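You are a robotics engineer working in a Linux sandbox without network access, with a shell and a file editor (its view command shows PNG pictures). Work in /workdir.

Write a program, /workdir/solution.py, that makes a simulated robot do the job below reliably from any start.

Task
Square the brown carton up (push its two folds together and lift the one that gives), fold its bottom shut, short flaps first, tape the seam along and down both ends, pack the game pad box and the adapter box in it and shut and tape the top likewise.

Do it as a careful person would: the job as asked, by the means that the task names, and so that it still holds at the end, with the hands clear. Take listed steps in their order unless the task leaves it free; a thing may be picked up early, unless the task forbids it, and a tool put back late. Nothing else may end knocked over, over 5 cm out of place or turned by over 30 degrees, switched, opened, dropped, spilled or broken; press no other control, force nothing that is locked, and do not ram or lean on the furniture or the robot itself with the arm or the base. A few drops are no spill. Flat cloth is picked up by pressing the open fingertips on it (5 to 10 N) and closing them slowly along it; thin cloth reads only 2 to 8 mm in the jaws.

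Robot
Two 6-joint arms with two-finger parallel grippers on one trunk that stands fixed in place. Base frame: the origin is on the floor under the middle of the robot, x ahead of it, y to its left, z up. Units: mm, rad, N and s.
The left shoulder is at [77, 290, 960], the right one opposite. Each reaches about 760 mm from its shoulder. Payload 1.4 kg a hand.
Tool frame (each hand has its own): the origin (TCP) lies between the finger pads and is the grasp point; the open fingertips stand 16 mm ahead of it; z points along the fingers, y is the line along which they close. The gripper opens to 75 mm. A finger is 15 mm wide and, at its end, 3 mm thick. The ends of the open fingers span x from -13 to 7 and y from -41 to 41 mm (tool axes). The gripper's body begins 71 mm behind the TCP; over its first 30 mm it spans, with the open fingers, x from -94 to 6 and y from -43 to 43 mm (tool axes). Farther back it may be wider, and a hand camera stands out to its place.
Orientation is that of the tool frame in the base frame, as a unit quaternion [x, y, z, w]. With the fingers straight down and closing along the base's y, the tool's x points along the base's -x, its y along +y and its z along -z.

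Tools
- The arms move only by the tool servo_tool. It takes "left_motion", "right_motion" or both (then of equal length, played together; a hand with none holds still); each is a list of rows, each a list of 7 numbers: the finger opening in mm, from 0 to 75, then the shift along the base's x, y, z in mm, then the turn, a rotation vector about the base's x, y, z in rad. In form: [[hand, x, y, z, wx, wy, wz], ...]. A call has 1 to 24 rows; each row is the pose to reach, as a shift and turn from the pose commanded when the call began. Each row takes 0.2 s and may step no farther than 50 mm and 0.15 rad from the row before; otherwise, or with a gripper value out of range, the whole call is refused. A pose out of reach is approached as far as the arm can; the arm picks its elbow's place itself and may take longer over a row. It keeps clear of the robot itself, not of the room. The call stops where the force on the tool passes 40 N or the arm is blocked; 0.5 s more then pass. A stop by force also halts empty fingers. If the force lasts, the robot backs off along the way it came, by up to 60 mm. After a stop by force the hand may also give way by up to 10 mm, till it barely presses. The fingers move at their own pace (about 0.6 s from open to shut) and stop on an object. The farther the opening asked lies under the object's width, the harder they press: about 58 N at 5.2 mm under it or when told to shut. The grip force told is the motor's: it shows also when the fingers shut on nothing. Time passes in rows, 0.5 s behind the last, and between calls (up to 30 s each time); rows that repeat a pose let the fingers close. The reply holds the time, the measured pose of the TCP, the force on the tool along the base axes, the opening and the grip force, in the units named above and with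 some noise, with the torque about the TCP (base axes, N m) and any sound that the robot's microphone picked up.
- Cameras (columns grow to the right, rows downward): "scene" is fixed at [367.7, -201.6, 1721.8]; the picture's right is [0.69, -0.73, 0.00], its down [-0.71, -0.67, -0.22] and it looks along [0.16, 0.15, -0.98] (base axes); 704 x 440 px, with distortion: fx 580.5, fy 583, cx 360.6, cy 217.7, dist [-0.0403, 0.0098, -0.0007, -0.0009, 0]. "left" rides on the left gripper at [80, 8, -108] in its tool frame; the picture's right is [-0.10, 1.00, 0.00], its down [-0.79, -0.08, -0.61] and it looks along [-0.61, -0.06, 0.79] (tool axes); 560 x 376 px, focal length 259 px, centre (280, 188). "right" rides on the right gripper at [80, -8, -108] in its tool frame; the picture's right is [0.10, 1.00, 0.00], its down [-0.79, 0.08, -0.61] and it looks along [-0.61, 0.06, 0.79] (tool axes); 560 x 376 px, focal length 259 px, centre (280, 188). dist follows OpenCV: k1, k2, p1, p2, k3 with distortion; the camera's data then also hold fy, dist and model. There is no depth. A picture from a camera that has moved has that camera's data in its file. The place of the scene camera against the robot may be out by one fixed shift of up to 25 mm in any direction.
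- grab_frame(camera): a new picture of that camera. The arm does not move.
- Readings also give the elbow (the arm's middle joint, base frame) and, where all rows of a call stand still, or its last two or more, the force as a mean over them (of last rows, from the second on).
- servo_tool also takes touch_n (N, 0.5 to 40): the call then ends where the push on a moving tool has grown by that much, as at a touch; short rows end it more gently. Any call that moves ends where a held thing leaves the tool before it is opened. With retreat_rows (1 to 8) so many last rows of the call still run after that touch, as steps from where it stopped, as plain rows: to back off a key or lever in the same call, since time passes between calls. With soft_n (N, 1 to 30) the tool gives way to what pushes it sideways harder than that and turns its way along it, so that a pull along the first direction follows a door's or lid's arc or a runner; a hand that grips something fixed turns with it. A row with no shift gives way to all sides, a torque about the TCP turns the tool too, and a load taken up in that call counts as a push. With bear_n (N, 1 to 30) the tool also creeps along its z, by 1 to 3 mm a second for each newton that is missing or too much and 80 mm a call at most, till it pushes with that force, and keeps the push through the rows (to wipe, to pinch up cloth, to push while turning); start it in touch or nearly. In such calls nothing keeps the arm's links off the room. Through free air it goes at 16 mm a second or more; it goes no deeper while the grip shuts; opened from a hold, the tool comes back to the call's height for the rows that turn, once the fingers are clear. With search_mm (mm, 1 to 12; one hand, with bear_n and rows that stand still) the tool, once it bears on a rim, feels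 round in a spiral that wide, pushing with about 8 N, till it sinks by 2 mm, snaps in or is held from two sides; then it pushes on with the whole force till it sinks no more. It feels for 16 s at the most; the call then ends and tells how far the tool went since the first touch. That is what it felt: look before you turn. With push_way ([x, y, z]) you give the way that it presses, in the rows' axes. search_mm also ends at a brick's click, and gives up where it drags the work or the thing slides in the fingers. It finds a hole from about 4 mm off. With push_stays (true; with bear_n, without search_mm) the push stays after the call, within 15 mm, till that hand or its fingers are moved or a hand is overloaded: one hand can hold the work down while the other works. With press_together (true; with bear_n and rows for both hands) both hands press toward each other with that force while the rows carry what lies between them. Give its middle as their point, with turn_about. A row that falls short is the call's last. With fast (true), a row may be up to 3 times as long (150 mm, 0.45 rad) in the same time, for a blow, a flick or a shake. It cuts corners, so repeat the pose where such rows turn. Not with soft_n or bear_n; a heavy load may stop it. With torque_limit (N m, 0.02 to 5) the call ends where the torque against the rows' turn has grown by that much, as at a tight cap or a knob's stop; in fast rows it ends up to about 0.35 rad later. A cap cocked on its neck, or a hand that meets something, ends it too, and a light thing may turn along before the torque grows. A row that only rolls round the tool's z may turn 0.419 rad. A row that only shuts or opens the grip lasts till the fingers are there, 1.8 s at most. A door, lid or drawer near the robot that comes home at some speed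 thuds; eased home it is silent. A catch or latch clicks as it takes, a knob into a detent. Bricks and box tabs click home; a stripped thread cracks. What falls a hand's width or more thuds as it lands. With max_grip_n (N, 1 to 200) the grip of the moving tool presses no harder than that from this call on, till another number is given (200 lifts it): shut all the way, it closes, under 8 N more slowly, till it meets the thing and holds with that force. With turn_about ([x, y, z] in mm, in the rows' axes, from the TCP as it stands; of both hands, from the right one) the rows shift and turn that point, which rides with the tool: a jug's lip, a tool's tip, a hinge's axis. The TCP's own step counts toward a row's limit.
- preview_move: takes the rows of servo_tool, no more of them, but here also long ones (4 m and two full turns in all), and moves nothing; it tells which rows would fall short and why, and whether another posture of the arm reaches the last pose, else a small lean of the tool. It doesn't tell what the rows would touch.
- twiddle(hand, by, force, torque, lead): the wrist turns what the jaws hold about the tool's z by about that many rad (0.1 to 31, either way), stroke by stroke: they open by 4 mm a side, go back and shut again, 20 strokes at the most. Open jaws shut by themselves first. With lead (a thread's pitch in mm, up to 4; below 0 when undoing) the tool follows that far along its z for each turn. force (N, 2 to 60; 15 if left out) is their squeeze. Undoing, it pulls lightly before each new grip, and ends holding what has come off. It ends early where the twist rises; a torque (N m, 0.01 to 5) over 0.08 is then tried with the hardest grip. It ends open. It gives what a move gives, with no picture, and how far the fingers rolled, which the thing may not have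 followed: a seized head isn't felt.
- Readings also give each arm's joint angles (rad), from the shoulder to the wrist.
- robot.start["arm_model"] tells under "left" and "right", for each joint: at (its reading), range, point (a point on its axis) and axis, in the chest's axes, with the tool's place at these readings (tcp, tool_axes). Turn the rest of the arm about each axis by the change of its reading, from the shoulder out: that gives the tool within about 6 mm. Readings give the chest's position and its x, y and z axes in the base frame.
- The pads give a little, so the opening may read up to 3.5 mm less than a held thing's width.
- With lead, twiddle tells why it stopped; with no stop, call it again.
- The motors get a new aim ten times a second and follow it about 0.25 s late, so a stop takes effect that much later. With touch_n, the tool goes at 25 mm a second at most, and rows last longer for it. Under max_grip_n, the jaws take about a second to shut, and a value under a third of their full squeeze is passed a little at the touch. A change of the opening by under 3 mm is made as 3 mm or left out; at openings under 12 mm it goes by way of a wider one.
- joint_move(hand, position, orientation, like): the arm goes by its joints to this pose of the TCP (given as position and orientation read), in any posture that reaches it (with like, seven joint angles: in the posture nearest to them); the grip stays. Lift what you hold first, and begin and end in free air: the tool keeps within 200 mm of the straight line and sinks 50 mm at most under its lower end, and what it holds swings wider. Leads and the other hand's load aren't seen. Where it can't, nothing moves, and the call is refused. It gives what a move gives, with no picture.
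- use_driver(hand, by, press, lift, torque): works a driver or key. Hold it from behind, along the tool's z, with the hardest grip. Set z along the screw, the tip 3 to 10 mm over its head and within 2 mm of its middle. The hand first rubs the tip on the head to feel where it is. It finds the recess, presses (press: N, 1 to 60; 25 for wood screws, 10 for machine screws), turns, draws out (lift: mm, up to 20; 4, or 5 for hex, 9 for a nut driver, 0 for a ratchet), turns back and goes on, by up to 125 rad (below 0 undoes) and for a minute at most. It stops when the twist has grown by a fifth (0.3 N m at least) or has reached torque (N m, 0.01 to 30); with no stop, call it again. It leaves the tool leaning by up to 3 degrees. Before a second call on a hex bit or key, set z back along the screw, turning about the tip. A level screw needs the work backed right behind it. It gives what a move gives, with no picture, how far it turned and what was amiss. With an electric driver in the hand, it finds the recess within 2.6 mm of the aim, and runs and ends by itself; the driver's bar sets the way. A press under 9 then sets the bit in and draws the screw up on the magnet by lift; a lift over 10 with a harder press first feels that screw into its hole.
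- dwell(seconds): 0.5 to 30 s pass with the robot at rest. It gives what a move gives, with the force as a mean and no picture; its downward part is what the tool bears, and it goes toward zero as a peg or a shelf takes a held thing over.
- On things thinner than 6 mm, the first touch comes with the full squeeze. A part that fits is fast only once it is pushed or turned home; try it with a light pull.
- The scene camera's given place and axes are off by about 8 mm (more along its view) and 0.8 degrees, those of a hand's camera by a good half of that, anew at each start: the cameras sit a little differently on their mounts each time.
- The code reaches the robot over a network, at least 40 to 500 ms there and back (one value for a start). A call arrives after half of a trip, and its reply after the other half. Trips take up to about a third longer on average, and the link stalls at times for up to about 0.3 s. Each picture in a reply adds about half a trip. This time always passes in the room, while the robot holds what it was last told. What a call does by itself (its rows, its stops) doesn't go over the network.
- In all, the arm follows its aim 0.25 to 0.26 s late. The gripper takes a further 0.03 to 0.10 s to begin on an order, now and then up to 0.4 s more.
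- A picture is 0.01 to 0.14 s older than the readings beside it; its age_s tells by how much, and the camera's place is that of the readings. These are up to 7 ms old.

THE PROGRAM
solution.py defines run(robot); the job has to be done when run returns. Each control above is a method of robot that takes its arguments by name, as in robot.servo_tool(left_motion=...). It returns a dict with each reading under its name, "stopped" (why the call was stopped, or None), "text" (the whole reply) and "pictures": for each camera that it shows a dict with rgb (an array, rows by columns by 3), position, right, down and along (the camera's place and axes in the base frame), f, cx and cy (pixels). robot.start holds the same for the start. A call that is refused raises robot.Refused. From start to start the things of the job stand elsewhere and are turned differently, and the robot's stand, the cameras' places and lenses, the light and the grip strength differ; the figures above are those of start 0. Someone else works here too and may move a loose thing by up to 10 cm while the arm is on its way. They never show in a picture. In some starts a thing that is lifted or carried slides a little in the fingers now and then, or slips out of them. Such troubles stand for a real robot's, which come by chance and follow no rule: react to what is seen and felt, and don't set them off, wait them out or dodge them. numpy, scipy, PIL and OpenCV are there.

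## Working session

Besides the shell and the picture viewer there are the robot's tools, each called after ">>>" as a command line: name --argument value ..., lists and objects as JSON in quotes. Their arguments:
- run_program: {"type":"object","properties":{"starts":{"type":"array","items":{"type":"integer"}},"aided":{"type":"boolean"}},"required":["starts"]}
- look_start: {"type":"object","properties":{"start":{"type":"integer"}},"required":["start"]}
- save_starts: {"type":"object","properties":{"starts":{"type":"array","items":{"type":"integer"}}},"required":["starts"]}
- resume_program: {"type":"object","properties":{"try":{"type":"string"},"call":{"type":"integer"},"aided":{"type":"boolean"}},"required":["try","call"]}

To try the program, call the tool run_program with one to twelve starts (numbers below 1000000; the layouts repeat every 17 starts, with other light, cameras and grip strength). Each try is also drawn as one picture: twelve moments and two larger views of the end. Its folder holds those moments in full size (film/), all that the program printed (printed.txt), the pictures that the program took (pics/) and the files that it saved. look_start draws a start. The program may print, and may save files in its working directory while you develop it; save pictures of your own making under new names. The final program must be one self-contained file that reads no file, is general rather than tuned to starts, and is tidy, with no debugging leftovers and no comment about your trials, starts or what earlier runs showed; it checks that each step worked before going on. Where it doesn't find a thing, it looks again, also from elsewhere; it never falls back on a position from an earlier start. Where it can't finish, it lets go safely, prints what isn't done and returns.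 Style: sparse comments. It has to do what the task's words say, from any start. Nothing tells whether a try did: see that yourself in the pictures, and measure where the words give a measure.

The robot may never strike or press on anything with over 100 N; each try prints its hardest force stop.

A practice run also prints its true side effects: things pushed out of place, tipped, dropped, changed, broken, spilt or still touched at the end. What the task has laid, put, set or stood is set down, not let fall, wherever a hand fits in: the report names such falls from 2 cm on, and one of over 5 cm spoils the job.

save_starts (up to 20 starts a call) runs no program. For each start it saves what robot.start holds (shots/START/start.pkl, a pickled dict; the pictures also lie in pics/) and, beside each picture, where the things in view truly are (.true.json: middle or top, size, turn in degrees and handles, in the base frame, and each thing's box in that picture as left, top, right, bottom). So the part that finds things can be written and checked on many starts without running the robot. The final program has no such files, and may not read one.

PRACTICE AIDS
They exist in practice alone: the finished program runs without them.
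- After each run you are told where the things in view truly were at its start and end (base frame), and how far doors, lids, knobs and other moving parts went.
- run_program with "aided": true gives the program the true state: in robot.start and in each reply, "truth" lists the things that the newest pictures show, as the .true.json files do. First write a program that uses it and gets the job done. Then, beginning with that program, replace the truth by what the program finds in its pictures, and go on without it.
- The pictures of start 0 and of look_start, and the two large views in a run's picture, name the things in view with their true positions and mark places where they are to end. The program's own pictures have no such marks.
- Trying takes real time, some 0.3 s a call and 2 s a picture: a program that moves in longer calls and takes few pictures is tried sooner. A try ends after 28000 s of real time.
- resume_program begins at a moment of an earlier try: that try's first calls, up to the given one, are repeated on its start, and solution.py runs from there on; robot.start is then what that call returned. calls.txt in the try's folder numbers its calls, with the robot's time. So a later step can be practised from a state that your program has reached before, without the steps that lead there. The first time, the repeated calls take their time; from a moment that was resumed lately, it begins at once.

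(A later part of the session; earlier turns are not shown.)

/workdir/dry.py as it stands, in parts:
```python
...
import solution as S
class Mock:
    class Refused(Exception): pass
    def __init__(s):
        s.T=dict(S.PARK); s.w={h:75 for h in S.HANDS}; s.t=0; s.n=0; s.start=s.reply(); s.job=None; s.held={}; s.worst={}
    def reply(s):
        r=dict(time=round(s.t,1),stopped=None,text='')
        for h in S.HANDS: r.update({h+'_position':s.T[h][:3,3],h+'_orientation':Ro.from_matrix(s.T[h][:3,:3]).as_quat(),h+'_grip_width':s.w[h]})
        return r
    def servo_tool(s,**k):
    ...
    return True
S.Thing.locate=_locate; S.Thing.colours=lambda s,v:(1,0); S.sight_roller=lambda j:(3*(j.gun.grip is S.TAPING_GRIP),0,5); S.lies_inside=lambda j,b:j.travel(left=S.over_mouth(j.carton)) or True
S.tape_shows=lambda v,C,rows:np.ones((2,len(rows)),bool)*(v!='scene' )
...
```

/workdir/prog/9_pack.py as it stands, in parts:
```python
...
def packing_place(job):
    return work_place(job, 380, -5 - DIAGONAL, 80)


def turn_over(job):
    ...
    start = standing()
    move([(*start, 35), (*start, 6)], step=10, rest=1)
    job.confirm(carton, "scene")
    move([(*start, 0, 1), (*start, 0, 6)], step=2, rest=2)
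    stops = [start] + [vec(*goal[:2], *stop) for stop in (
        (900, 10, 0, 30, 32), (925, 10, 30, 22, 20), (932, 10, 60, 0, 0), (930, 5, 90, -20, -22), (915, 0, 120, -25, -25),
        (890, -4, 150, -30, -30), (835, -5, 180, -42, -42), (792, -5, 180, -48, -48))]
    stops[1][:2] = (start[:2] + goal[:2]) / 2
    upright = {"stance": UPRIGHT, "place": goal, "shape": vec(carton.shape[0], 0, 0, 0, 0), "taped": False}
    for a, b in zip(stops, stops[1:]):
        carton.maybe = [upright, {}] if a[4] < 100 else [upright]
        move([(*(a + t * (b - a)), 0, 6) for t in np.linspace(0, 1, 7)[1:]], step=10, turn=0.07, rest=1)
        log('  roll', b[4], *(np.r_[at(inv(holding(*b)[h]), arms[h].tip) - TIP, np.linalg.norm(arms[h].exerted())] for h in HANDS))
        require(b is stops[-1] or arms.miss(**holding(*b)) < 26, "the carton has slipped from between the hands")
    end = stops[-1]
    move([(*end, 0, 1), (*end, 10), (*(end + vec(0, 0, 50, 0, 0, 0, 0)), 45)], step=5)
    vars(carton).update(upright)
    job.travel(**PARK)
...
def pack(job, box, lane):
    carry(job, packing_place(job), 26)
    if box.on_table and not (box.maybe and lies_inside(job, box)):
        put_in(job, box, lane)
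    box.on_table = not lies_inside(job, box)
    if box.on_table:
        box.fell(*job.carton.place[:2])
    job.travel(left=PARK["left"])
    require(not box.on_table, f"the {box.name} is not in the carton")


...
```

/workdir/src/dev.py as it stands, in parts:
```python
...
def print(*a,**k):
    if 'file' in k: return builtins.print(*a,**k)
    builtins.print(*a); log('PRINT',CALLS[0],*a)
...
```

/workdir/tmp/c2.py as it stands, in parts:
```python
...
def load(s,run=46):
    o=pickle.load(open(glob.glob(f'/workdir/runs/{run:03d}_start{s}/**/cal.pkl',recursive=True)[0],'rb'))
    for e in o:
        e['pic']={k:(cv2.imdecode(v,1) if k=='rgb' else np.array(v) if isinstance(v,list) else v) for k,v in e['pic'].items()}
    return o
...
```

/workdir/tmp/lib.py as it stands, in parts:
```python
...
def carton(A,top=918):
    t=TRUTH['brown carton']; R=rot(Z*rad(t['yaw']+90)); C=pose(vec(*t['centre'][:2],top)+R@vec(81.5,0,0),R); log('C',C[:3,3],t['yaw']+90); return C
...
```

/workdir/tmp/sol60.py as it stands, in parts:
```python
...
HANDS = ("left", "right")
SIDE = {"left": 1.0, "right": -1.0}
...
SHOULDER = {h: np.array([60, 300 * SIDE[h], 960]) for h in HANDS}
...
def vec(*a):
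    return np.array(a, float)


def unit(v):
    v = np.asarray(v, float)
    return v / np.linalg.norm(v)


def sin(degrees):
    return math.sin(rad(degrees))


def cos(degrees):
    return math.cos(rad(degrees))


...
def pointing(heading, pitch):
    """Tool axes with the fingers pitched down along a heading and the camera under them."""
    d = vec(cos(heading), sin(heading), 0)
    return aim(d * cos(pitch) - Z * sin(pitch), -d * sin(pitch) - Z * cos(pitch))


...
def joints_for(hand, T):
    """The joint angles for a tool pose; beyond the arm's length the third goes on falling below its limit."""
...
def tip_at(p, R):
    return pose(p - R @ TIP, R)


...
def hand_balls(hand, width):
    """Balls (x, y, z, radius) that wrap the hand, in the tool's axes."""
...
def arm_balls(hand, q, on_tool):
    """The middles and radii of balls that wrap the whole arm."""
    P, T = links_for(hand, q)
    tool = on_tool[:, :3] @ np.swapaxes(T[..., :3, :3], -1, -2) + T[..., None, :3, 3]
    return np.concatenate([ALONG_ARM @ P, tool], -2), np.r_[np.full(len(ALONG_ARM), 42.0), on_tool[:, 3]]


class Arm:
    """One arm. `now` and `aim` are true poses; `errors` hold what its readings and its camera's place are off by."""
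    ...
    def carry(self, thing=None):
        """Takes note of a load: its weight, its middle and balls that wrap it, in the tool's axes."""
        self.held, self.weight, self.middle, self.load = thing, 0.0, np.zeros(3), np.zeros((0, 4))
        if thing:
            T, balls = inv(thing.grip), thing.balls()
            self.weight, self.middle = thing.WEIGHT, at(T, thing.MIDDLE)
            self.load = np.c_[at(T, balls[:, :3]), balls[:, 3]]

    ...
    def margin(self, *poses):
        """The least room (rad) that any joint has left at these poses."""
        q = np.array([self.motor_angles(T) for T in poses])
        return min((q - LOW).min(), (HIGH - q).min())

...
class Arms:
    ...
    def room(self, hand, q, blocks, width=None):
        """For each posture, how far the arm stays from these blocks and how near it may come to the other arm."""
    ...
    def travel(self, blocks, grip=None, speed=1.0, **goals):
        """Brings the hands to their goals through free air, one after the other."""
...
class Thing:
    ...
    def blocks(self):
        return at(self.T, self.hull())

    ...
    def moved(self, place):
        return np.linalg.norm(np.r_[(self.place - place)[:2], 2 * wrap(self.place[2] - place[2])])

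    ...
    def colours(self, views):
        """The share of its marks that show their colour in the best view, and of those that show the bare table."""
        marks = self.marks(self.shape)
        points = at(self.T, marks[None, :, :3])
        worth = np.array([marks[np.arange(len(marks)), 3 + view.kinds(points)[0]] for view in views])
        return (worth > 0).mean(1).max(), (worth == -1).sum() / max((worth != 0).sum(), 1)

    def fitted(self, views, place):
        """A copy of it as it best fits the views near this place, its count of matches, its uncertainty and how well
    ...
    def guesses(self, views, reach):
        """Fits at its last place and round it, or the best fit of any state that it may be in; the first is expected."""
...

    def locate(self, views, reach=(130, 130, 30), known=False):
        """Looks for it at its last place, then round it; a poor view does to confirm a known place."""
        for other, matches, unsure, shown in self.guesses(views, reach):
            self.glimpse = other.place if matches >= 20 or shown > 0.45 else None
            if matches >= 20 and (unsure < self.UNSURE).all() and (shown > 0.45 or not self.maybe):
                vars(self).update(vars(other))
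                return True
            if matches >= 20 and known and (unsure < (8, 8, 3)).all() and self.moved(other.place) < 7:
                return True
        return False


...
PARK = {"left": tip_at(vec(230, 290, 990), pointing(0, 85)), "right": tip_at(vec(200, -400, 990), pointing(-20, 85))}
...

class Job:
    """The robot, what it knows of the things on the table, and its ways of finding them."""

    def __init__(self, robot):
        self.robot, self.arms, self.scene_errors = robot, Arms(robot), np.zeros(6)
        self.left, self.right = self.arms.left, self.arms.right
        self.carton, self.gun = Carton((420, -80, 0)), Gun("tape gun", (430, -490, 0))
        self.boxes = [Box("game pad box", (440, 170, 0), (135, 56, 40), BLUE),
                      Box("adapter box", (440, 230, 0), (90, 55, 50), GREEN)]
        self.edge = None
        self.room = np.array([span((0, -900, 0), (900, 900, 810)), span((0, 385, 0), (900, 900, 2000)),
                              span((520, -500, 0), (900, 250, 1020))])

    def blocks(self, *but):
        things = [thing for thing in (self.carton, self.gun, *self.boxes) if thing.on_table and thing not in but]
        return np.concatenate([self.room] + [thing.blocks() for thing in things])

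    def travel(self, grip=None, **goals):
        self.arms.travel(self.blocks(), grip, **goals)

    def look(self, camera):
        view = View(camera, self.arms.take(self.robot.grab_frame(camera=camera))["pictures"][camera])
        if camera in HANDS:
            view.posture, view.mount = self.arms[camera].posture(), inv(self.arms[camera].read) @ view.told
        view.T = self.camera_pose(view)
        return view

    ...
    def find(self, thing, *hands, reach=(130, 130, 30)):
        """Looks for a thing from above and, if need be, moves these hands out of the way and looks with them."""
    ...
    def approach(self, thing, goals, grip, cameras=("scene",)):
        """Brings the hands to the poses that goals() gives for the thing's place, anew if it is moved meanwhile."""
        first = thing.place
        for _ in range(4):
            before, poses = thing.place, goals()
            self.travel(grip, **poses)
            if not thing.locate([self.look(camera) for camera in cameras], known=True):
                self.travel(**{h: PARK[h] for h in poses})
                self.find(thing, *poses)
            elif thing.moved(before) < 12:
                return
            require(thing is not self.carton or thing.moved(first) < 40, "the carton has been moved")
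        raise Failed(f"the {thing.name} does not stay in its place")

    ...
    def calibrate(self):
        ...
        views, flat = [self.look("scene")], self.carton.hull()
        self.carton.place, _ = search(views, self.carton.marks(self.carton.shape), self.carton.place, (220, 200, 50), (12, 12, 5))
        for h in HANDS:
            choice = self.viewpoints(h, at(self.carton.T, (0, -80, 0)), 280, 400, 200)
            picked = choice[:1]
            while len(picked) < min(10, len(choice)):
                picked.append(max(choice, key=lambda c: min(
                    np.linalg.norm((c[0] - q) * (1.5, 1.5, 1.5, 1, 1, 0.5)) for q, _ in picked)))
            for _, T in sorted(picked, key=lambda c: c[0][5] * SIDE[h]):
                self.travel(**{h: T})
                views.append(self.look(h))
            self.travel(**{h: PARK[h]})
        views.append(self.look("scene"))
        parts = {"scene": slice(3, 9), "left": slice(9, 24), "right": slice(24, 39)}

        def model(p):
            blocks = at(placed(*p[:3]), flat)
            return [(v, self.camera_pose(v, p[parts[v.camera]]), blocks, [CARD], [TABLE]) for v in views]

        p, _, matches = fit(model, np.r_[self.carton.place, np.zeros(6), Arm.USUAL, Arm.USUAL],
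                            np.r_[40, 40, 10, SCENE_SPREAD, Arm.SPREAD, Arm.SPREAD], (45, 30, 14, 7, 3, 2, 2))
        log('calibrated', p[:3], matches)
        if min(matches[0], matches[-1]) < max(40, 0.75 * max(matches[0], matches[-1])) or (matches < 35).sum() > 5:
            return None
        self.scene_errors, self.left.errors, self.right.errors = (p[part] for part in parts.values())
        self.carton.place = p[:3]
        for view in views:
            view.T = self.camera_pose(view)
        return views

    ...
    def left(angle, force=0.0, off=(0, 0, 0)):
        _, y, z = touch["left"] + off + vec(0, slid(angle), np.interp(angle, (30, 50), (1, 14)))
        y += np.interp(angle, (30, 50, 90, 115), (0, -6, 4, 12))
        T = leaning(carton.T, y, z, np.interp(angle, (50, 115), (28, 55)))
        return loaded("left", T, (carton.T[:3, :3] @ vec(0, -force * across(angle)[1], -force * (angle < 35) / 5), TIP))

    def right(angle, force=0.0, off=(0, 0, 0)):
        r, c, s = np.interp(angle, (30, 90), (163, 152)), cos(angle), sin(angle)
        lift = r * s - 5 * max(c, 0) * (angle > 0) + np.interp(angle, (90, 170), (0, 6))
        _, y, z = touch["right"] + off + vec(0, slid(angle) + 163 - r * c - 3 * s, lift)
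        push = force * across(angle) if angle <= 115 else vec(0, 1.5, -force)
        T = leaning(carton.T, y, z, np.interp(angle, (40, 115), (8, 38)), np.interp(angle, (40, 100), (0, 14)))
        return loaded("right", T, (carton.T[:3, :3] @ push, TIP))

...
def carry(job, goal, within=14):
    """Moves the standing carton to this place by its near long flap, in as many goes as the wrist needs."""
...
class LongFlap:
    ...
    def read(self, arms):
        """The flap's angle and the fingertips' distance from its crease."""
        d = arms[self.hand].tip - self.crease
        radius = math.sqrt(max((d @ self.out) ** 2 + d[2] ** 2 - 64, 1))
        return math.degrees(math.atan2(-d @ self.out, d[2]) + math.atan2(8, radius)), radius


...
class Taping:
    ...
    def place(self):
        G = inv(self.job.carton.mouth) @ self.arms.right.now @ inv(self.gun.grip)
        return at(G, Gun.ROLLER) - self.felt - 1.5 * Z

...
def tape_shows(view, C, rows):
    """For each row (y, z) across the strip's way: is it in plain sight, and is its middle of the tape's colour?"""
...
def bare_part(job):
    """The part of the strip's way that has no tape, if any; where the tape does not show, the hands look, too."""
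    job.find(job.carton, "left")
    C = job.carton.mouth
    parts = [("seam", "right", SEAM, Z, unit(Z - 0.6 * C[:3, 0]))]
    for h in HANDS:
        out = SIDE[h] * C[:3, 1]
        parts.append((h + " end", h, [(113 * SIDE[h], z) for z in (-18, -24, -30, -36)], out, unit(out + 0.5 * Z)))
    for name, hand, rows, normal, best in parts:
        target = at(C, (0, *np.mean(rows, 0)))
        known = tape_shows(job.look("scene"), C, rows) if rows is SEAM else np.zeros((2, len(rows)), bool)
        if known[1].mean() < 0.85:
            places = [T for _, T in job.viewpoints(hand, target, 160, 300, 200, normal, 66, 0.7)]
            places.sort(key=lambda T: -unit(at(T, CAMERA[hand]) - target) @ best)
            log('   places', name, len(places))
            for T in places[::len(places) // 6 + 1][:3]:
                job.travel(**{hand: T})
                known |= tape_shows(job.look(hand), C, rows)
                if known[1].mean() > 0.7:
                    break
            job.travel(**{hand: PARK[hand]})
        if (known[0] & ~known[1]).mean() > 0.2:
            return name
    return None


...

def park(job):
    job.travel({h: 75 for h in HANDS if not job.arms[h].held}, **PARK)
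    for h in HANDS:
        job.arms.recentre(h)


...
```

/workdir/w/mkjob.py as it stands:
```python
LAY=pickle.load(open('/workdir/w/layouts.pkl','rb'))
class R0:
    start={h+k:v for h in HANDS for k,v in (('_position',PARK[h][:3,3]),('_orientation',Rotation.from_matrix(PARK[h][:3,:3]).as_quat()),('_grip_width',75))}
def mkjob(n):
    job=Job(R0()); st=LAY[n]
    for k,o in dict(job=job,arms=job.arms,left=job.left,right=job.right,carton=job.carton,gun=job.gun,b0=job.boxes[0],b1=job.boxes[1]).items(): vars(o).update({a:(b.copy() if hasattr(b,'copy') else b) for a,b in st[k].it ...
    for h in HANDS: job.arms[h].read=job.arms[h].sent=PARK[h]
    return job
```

View /workdir/tmp/a.png

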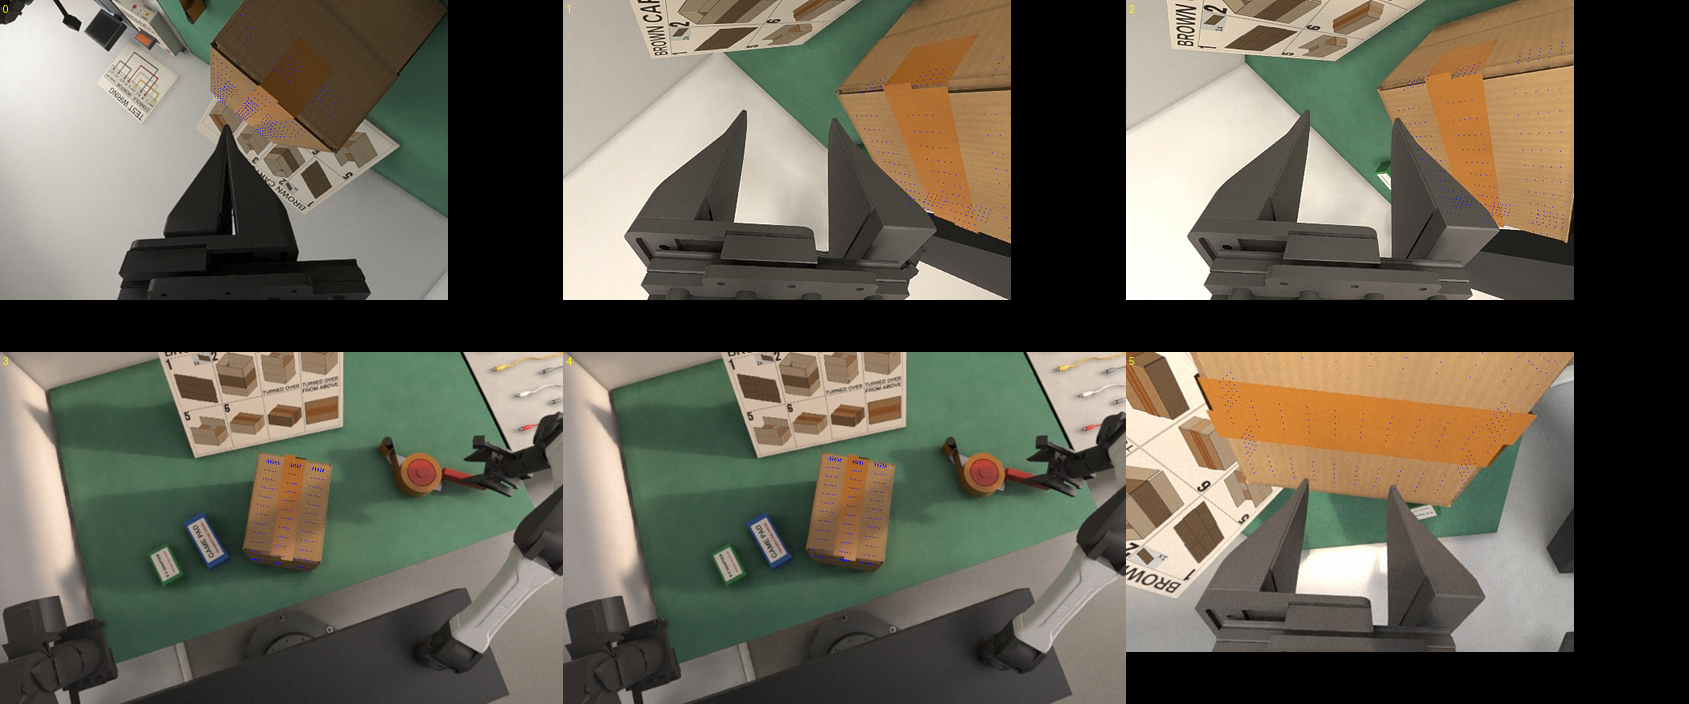

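```bash
cd /workdir && cp -r prog w/prog_065 && grep -n "PARK" prog/*.py src/dev.py dry.py w/mkjob.py | cut -c1-150; ./p <<'E' | grep -v locate
cams={n:pickle.load(open('shots/%d/start.pkl'%n,'rb'))['pictures']['scene']['position'] for n in (141,175,209,138,140,172,16,0,2,226)}
cams.update({124:(-539,-797,1949),56:(-336,-784,1478),57:(322,-586,1518),60:(230,-703,1388)})
work=np.array(list(product(range(280,561,40),range(-280,81,40),(740,900))),float)
gun=np.array(list(product(range(330,561,40),range(-600,-399,40),(770,))),float)
def hidden(T,eye,pts):
    m,r=arm_balls('right',joints_for('right',T),hand_balls('right',75))
    d=pts-eye; d/=np.linalg.norm(d,axis=1,keepdims=True); v=m-eye
    off=np.linalg.norm(np.cross(d[:,None],v),axis=-1)
    return (off<r).any(1).mean()
C=[(-35,172),(-55,250),(-70,300),(-85,300),(-85,400),(-100,400),(-100,300)]
for n,eye in cams.items():
    out=[]
    for a,r in C:
        T=tip_at(SHOULDER['right']+vec(r*cos(a),r*sin(a),30),pointing(a+15,85))
        out.append('%3d/%3d'%(100*hidden(T,np.array(eye,float),work),100*hidden(T,np.array(eye,float),gun)))
    print('%3d'%n,np.round(eye).astype(int),' '.join(out))
print([round(Arm('right').margin(tip_at(SHOULDER['right']+vec(r*cos(a),r*sin(a),30),pointing(a+15,85))),2) for a,r in C])
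E
```

```text
prog/5_job.py:5:PARK = {"left": tip_at(vec(230, 290, 990), pointing(0, 85)), "right": tip_at(vec(200, -400, 990), pointing(-20, 85))}
prog/5_job.py:72:            self.travel(**{h: PARK[h]})
prog/5_job.py:85:                self.travel(**{h: PARK[h] for h in poses})
prog/5_job.py:201:        self.travel(**PARK)
prog/5_job.py:213:            self.travel(**{h: PARK[h]})
prog/6_square.py:151:        job.travel(**PARK)
prog/7_flaps.py:37:    job.travel(left=PARK["left"])
prog/7_flaps.py:67:    job.travel(left=PARK["left"])
prog/8_tape.py:235:    job.travel(left=PARK["left"])
prog/8_tape.py:272:            job.travel(**{hand: PARK[hand]})
prog/9_pack.py:60:    job.travel(**PARK)
prog/9_pack.py:119:    job.travel(left=PARK["left"])
prog/9_pack.py:139:    job.travel(**PARK)
prog/a_run.py:19:    job.travel({h: 75 for h in HANDS if not job.arms[h].held}, **PARK)
prog/a_run.py:37:        if arms.miss(**{h: PARK[h]}) > 30:
src/dev.py:83:    _withdraw(job); log('  withdrawn',CALLS[0],[job.arms.miss(**{h:PARK[h]}) for h in HANDS]>[30,30])
dry.py:9:        s.T=dict(S.PARK); s.w={h:75 for h in S.HANDS}; s.t=0; s.n=0; s.start=s.reply(); s.job=None; s.held={}; s.worst={}
w/mkjob.py:3:    start={h+k:v for h in HANDS for k,v in (('_position',PARK[h][:3,3]),('_orientation',Rotation.from_matrix(PARK[h][:3,:3]).as_quat()),(
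w/mkjob.py:7:    for h in HANDS: job.arms[h].read=job.arms[h].sent=PARK[h]
141 [-143 -522 1334]  38/  2  50/ 22  60/ 36  68/ 30  24/ 38  21/100  78/ 27
175 [-178 -672 1741]  64/  0  51/ 52  30/ 88  17/ 55   1/ 36   0/  0   8/  0
209 [  32 -656 1352]  59/  0  45/ 41  78/ 94  91/100  29/ 97   0/  0   0/  0
138 [ 151 -764 1411]  34/  0  64/  2  34/  5   0/  0   0/  0   0/  0   0/  0
140 [ 173 -674 1834]   8/  0   0/  8   0/  0   0/  0   0/  0   0/  0   0/  0
172 [ 331 -657 1560]   0/  0   0/  0   0/  0   0/  0   0/  0   0/  0   0/  0
 16 [ 205 -849 1752]  11/  0   4/  0   0/  0   0/  0   0/  0   0/  0   0/  0
  0 [ 368 -202 1722]   0/  0   0/  0   0/  0   0/  0   0/  0   0/  0   0/  0
  2 [-108 -110 2051]   0/ 38   0/  8   0/  0   0/  0   0/  0   0/  0   0/  0
226 [ 186   63 1721]   0/  0   0/  0   0/  0   0/  0   0/  0   0/  0   0/  0
124 [-539 -797 1949]  62/  0  50/ 30  36/ 58  36/ 72   8/ 77   6/ 50  31/ 50
 56 [-336 -784 1478]  34/  0  35/  8  41/ 19  51/ 63  47/ 36  55/ 63  62/ 66
 57 [ 322 -586 1518]   0/  0   0/  0   0/  0   0/  0   0/  0   0/  0   0/  0
 60 [ 230 -703 1388]  16/  0  23/  0   0/  0   0/  0   0/  0   0/  0   0/  0
[np.float64(0.13), np.float64(0.17), np.float64(0.16), np.float64(0.16), np.float64(-0.04), np.float64(-0.04), np.float64(0.16)]
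```

```bash
cd /workdir && ./p <<'E' | grep -v locate
cams={n:pickle.load(open('shots/%d/start.pkl'%n,'rb'))['pictures']['scene']['position'] for n in (141,175,209,138,140,172,16,0,2,226)}
cams.update({124:(-539,-797,1949),56:(-336,-784,1478),57:(322,-586,1518),60:(230,-703,1388)})
work=np.array(list(product(range(280,561,40),range(-280,81,40),(740,900))),float)
gun=np.array(list(product(range(330,561,40),range(-600,-399,40),(770,))),float)
def hidden(T,eye,pts):
    m,r=arm_balls('right',joints_for('right',T),hand_balls('right',75))
    d=pts-eye; d/=np.linalg.norm(d,axis=1,keepdims=True); v=m-eye
    off=np.linalg.norm(np.cross(d[:,None],v),axis=-1)
    return (off<r).any(1).mean()
C=[(a,r,p) for a in (-35,-55,-70,-85,-100,-115,-130) for r,p in ((172,85),(300,85),(420,60))]
P=lambda a,r,p:tip_at(SHOULDER['right']+vec(r*cos(a),r*sin(a),30),pointing(a+15,p))
for n,eye in cams.items():
    s=sorted((hidden(P(*c),np.array(eye,float),work)+0.15*hidden(P(*c),np.array(eye,float),gun)+(-c[0]-35)/1500+(c[1]-172)/8000,c) for c in C)
    print('%3d'%n,np.round(eye).astype(int),[(c,int(100*hidden(P(*c),np.array(eye,float),work)),int(100*hidden(P(*c),np.array(eye,float),gun))) for _,c in s[:3]])
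exec(open('w/mkjob.py').read()); job=mkjob(5)
print([(c,round(job.right.margin(P(*c)),2),job.arms.room('right',joints_for('right',P(*c))[None],job.blocks(),75)[0].round().tolist()) for c in C if c[0] in (-35,-85,-130)])
E
```

```text
141 [-143 -522 1334] [((-35, 172, 85), 38, 2), ((-55, 172, 85), 40, 27), ((-70, 172, 85), 41, 61)]
175 [-178 -672 1741] [((-130, 300, 85), 0, 0), ((-130, 420, 60), 0, 0), ((-115, 300, 85), 2, 0)]
209 [  32 -656 1352] [((-100, 172, 85), 0, 0), ((-115, 172, 85), 0, 0), ((-100, 300, 85), 0, 0)]
138 [ 151 -764 1411] [((-70, 172, 85), 0, 0), ((-85, 172, 85), 0, 0), ((-100, 172, 85), 0, 0)]
140 [ 173 -674 1834] [((-55, 172, 85), 0, 0), ((-70, 172, 85), 0, 0), ((-85, 172, 85), 0, 0)]
172 [ 331 -657 1560] [((-35, 172, 85), 0, 0), ((-55, 172, 85), 0, 0), ((-70, 172, 85), 0, 0)]
 16 [ 205 -849 1752] [((-55, 172, 85), 0, 0), ((-70, 172, 85), 0, 0), ((-85, 172, 85), 0, 0)]
  0 [ 368 -202 1722] [((-35, 172, 85), 0, 0), ((-55, 172, 85), 0, 0), ((-70, 172, 85), 0, 0)]
  2 [-108 -110 2051] [((-70, 172, 85), 0, 0), ((-55, 172, 85), 0, 8), ((-85, 172, 85), 0, 0)]
226 [ 186   63 1721] [((-35, 172, 85), 0, 0), ((-55, 172, 85), 0, 0), ((-35, 300, 85), 0, 2)]
124 [-539 -797 1949] [((-130, 420, 60), 12, 0), ((-130, 300, 85), 18, 0), ((-115, 420, 60), 21, 0)]
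 56 [-336 -784 1478] [((-35, 172, 85), 34, 0), ((-130, 420, 60), 25, 0), ((-35, 300, 85), 34, 0)]
 57 [ 322 -586 1518] [((-35, 172, 85), 0, 0), ((-55, 172, 85), 0, 0), ((-70, 172, 85), 0, 0)]
 60 [ 230 -703 1388] [((-55, 172, 85), 0, 0), ((-70, 172, 85), 0, 0), ((-85, 172, 85), 0, 0)]
[((-35, 172, 85), np.float64(0.18), [227.0, 459.0, 42.0]), ((-35, 300, 85), np.float64(0.21), [193.0, 487.0, 93.0]), ((-35, 420, 60), np.float64(0.68), [190.0, 491.0, 173.0]), ((-85, 172, 85), np.float64(0.18), [242.0, 433.0, 42.0]), ((-85, 300, 85), np.float64(0.2), [231.0, 508.0, 93.0]), ((-85, 420, 60), np.float64(0.68), [254.0, 512.0, 173.0]), ((-130, 172, 85), np.float64(0.19), [258.0, 442.0, 42.0]), ((-130, 300, 85), np.float64(0.2), [269.0, 509.0, 93.0]), ((-130, 420, 60), np.float64(0.28), [270.0, 512.0, 171.0])]
```

```bash
cd /workdir && ./ed <<'E'
sub('5','''PARK = {"left": tip_at(vec(230, 290, 990), pointing(0, 85)), "right": tip_at(vec(200, -400, 990), pointing(-20, 85))}
''','')
sub('5','''class Job:
''','''def parked(hand, bearing, radius=172):
    return tip_at(SHOULDER[hand] + vec(radius * cos(bearing), radius * sin(bearing), 30), pointing(bearing + 10, 85))


def out_of_sight(eye):
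    """The pose in which the parked right arm hides the least of the work from a camera at this place."""
    rays = np.array([unit(point - eye) for point in product(range(280, 561, 40), range(-280, 81, 40), (740, 900))])

    def cost(bearing, radius):
        middles, radii = arm_balls("right", joints_for("right", parked("right", bearing, radius)), hand_balls("right", 75))
        hidden = np.linalg.norm(np.cross(rays[:, None], middles - eye), axis=-1) < radii
        return hidden.any(1).mean() - bearing / 1500 + radius / 8000

    return parked("right", *min(product(range(-35, -126, -15), (172, 300)), key=lambda c: cost(*c)))


class Job:
''')
sub('5','''        self.edge = None
''','''        self.edge, self.left.rest, self.right.rest = None, parked("left", -5), parked("right", -35)
''')
sub('5','''    def look(self, camera):''','''    def park(self, *hands, grip=None):
        self.travel(grip, **{h: self.arms[h].rest for h in hands})

    def look(self, camera):''')
sub('5','''            self.travel(**{h: PARK[h]})
            if found:''','''            self.park(h)
            if found:''')
sub('5','''        first = thing.place
        for _ in range(4):
            before, poses = thing.place, goals()
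            self.travel(grip, **poses)
            if not thing.locate([self.look(camera) for camera in cameras], known=True):
                self.travel(**{h: PARK[h] for h in poses})
                self.find(thing, *poses)
            elif thing.moved(before) < 12:
                return
''','''        first, hidden = thing.place, False
        for _ in range(4):
            before, poses = thing.place, goals()
            self.travel(grip, **poses)
            views = [self.look(camera) for camera in cameras]
            if not (thing.still_there(views) or hidden and thing.colours(views)[1] < thing.STRAY):
                self.park(*poses)
                self.find(thing, *poses)
                hidden = thing.moved(before) < 15
            elif thing.moved(before) < 12:
                return
''')
sub('5','''        self.travel(**PARK)
        views, flat''','''        self.right.rest = out_of_sight(self.look("scene").T[:3, 3])
        self.park(*HANDS)
        views, flat''')
sub('5','''            for _, T in sorted(picked, key=lambda c: c[0][5] * SIDE[h]):
                self.travel(**{h: T})
                views.append(self.look(h))
            self.travel(**{h: PARK[h]})
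''','''            for k, (_, T) in enumerate(sorted(picked, key=lambda c: c[0][5] * SIDE[h])):
                self.travel(**{h: T})
                views += [self.look(camera) for camera in ([h, "scene"] if h == "right" and k % 2 else [h])]
            self.park(h)
''')
sub('5','''        if min(matches[0], matches[-1]) < max(40, 0.75 * max(matches[0], matches[-1])) or (matches < 35).sum() > 5:
''','''        first, last = matches[[0, -1]]
        poor = sum(count < 35 for count, view in zip(matches, views) if view.camera in HANDS)
        if min(first, last) < max(25, 0.75 * max(first, last)) or poor > 5:
''')
sub('6','job.travel(**PARK)','job.park(*HANDS)')
sub('4','''    def locate(self, views, reach=(130, 130, 30), known=False):
        """Looks for it at its last place, then round it; a poor view does to confirm a known place."""
        for other, matches, unsure, shown in self.guesses(views, reach):
            self.glimpse = other.place if matches >= 20 or shown > 0.45 else None
            if matches >= 20 and (unsure < self.UNSURE).all() and (shown > 0.45 or not self.maybe):
                vars(self).update(vars(other))
                return True
            if matches >= 20 and known and (unsure < (8, 8, 3)).all() and self.moved(other.place) < 7:
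                return True
        return False
''','''    def adopt(self, other, matches, unsure, shown):
        sure = matches >= 20 and (unsure < self.UNSURE).all() and (shown > 0.45 or not self.maybe)
        if sure:
            vars(self).update(vars(other))
        return sure

    def locate(self, views, reach):
        for other, matches, unsure, shown in self.guesses(views, reach):
            self.glimpse = other.place if matches >= 20 or shown > 0.45 else None
            if self.adopt(other, matches, unsure, shown):
                return True
        return False

    def still_there(self, views):
        """Whether it shows at or near its last place; a poor view does to confirm that."""
        other, matches, unsure, shown = self.fitted(views, self.place)
        return self.adopt(other, matches, unsure, shown) or matches >= 15 and self.moved(other.place) < 10
''')
sub('8','''            job.travel(**{hand: PARK[hand]})''','''            job.park(hand)''')
sub('8','''                known |= tape_shows(job.look(hand), C, rows)
                if known[1].mean() > 0.7:
                    break
''','''                view = job.look(hand)
                seen, matches, *_ = job.carton.fitted([view], job.carton.place)
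                known |= tape_shows(view, seen.mouth if matches >= 20 else C, rows)
                if known[1].mean() > 0.7 and (known[0] & ~known[1]).mean() <= 0.2:
                    break
''')
sub('9','''    carry(job, packing_place(job), 26)
''','''    carry(job, packing_place(job), 26)
    job.park("right")
''')
sub('9','''"shape": vec(carton.shape[0], 0, 0, 0, 0), "taped": False}''','''"shape": vec(carton.shape[0], 0, 0, 0, 0),
               "doubt": vec(1, 3, 3, 5, 3), "taped": False}''')
sub('a','''def park(job):
    job.travel({h: 75 for h in HANDS if not job.arms[h].held}, **PARK)''','''def start_afresh(job):
    job.park(*HANDS, grip={h: 75 for h in HANDS if not job.arms[h].held})''')
sub('a','''        park(job)


def attempt''','''        start_afresh(job)


def attempt''')
sub('a','''                park(job)''','''                start_afresh(job)''')
sub('a','PARK[h]','arms[h].rest')
E
sed -i 's/job.travel(left=PARK\["left"\])/job.park("left")/; s/job.travel(\*\*PARK)/job.park(*HANDS)/' prog/*.py
sed -i 's/{h:PARK\[h\]}/{h:job.arms[h].rest}/' src/dev.py
sed -i 's/^class Mock:/S.PARK={"left":S.parked("left",-5),"right":S.parked("right",-35)}\nclass Mock:/; s/^S.Thing.locate=_locate;/S.Thing.locate=S.Thing.still_there=_locate; S.Thing.fitted=lambda s,v,p:(s,0,0,0);/' dry.py
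sed -i '1i PARK={"left":parked("left",-5),"right":parked("right",-35)}' w/mkjob.py
grep -n "PARK\|known=\|\.locate(" prog/*.py; ./mk back; ./dr square back 5
```

```text
prog/5_job.py:80:        if thing.locate([self.look("scene")], reach):
prog/5_job.py:89:            found = thing.locate(views + [self.look("scene")], reach)
# 5 t=707 calls=302 == seal|!! arms 98 35.88 ['seal', 'fold_near_flap']|== seal2|!! arms 248 36.01 ['seal', 'fold_near_flap']
```

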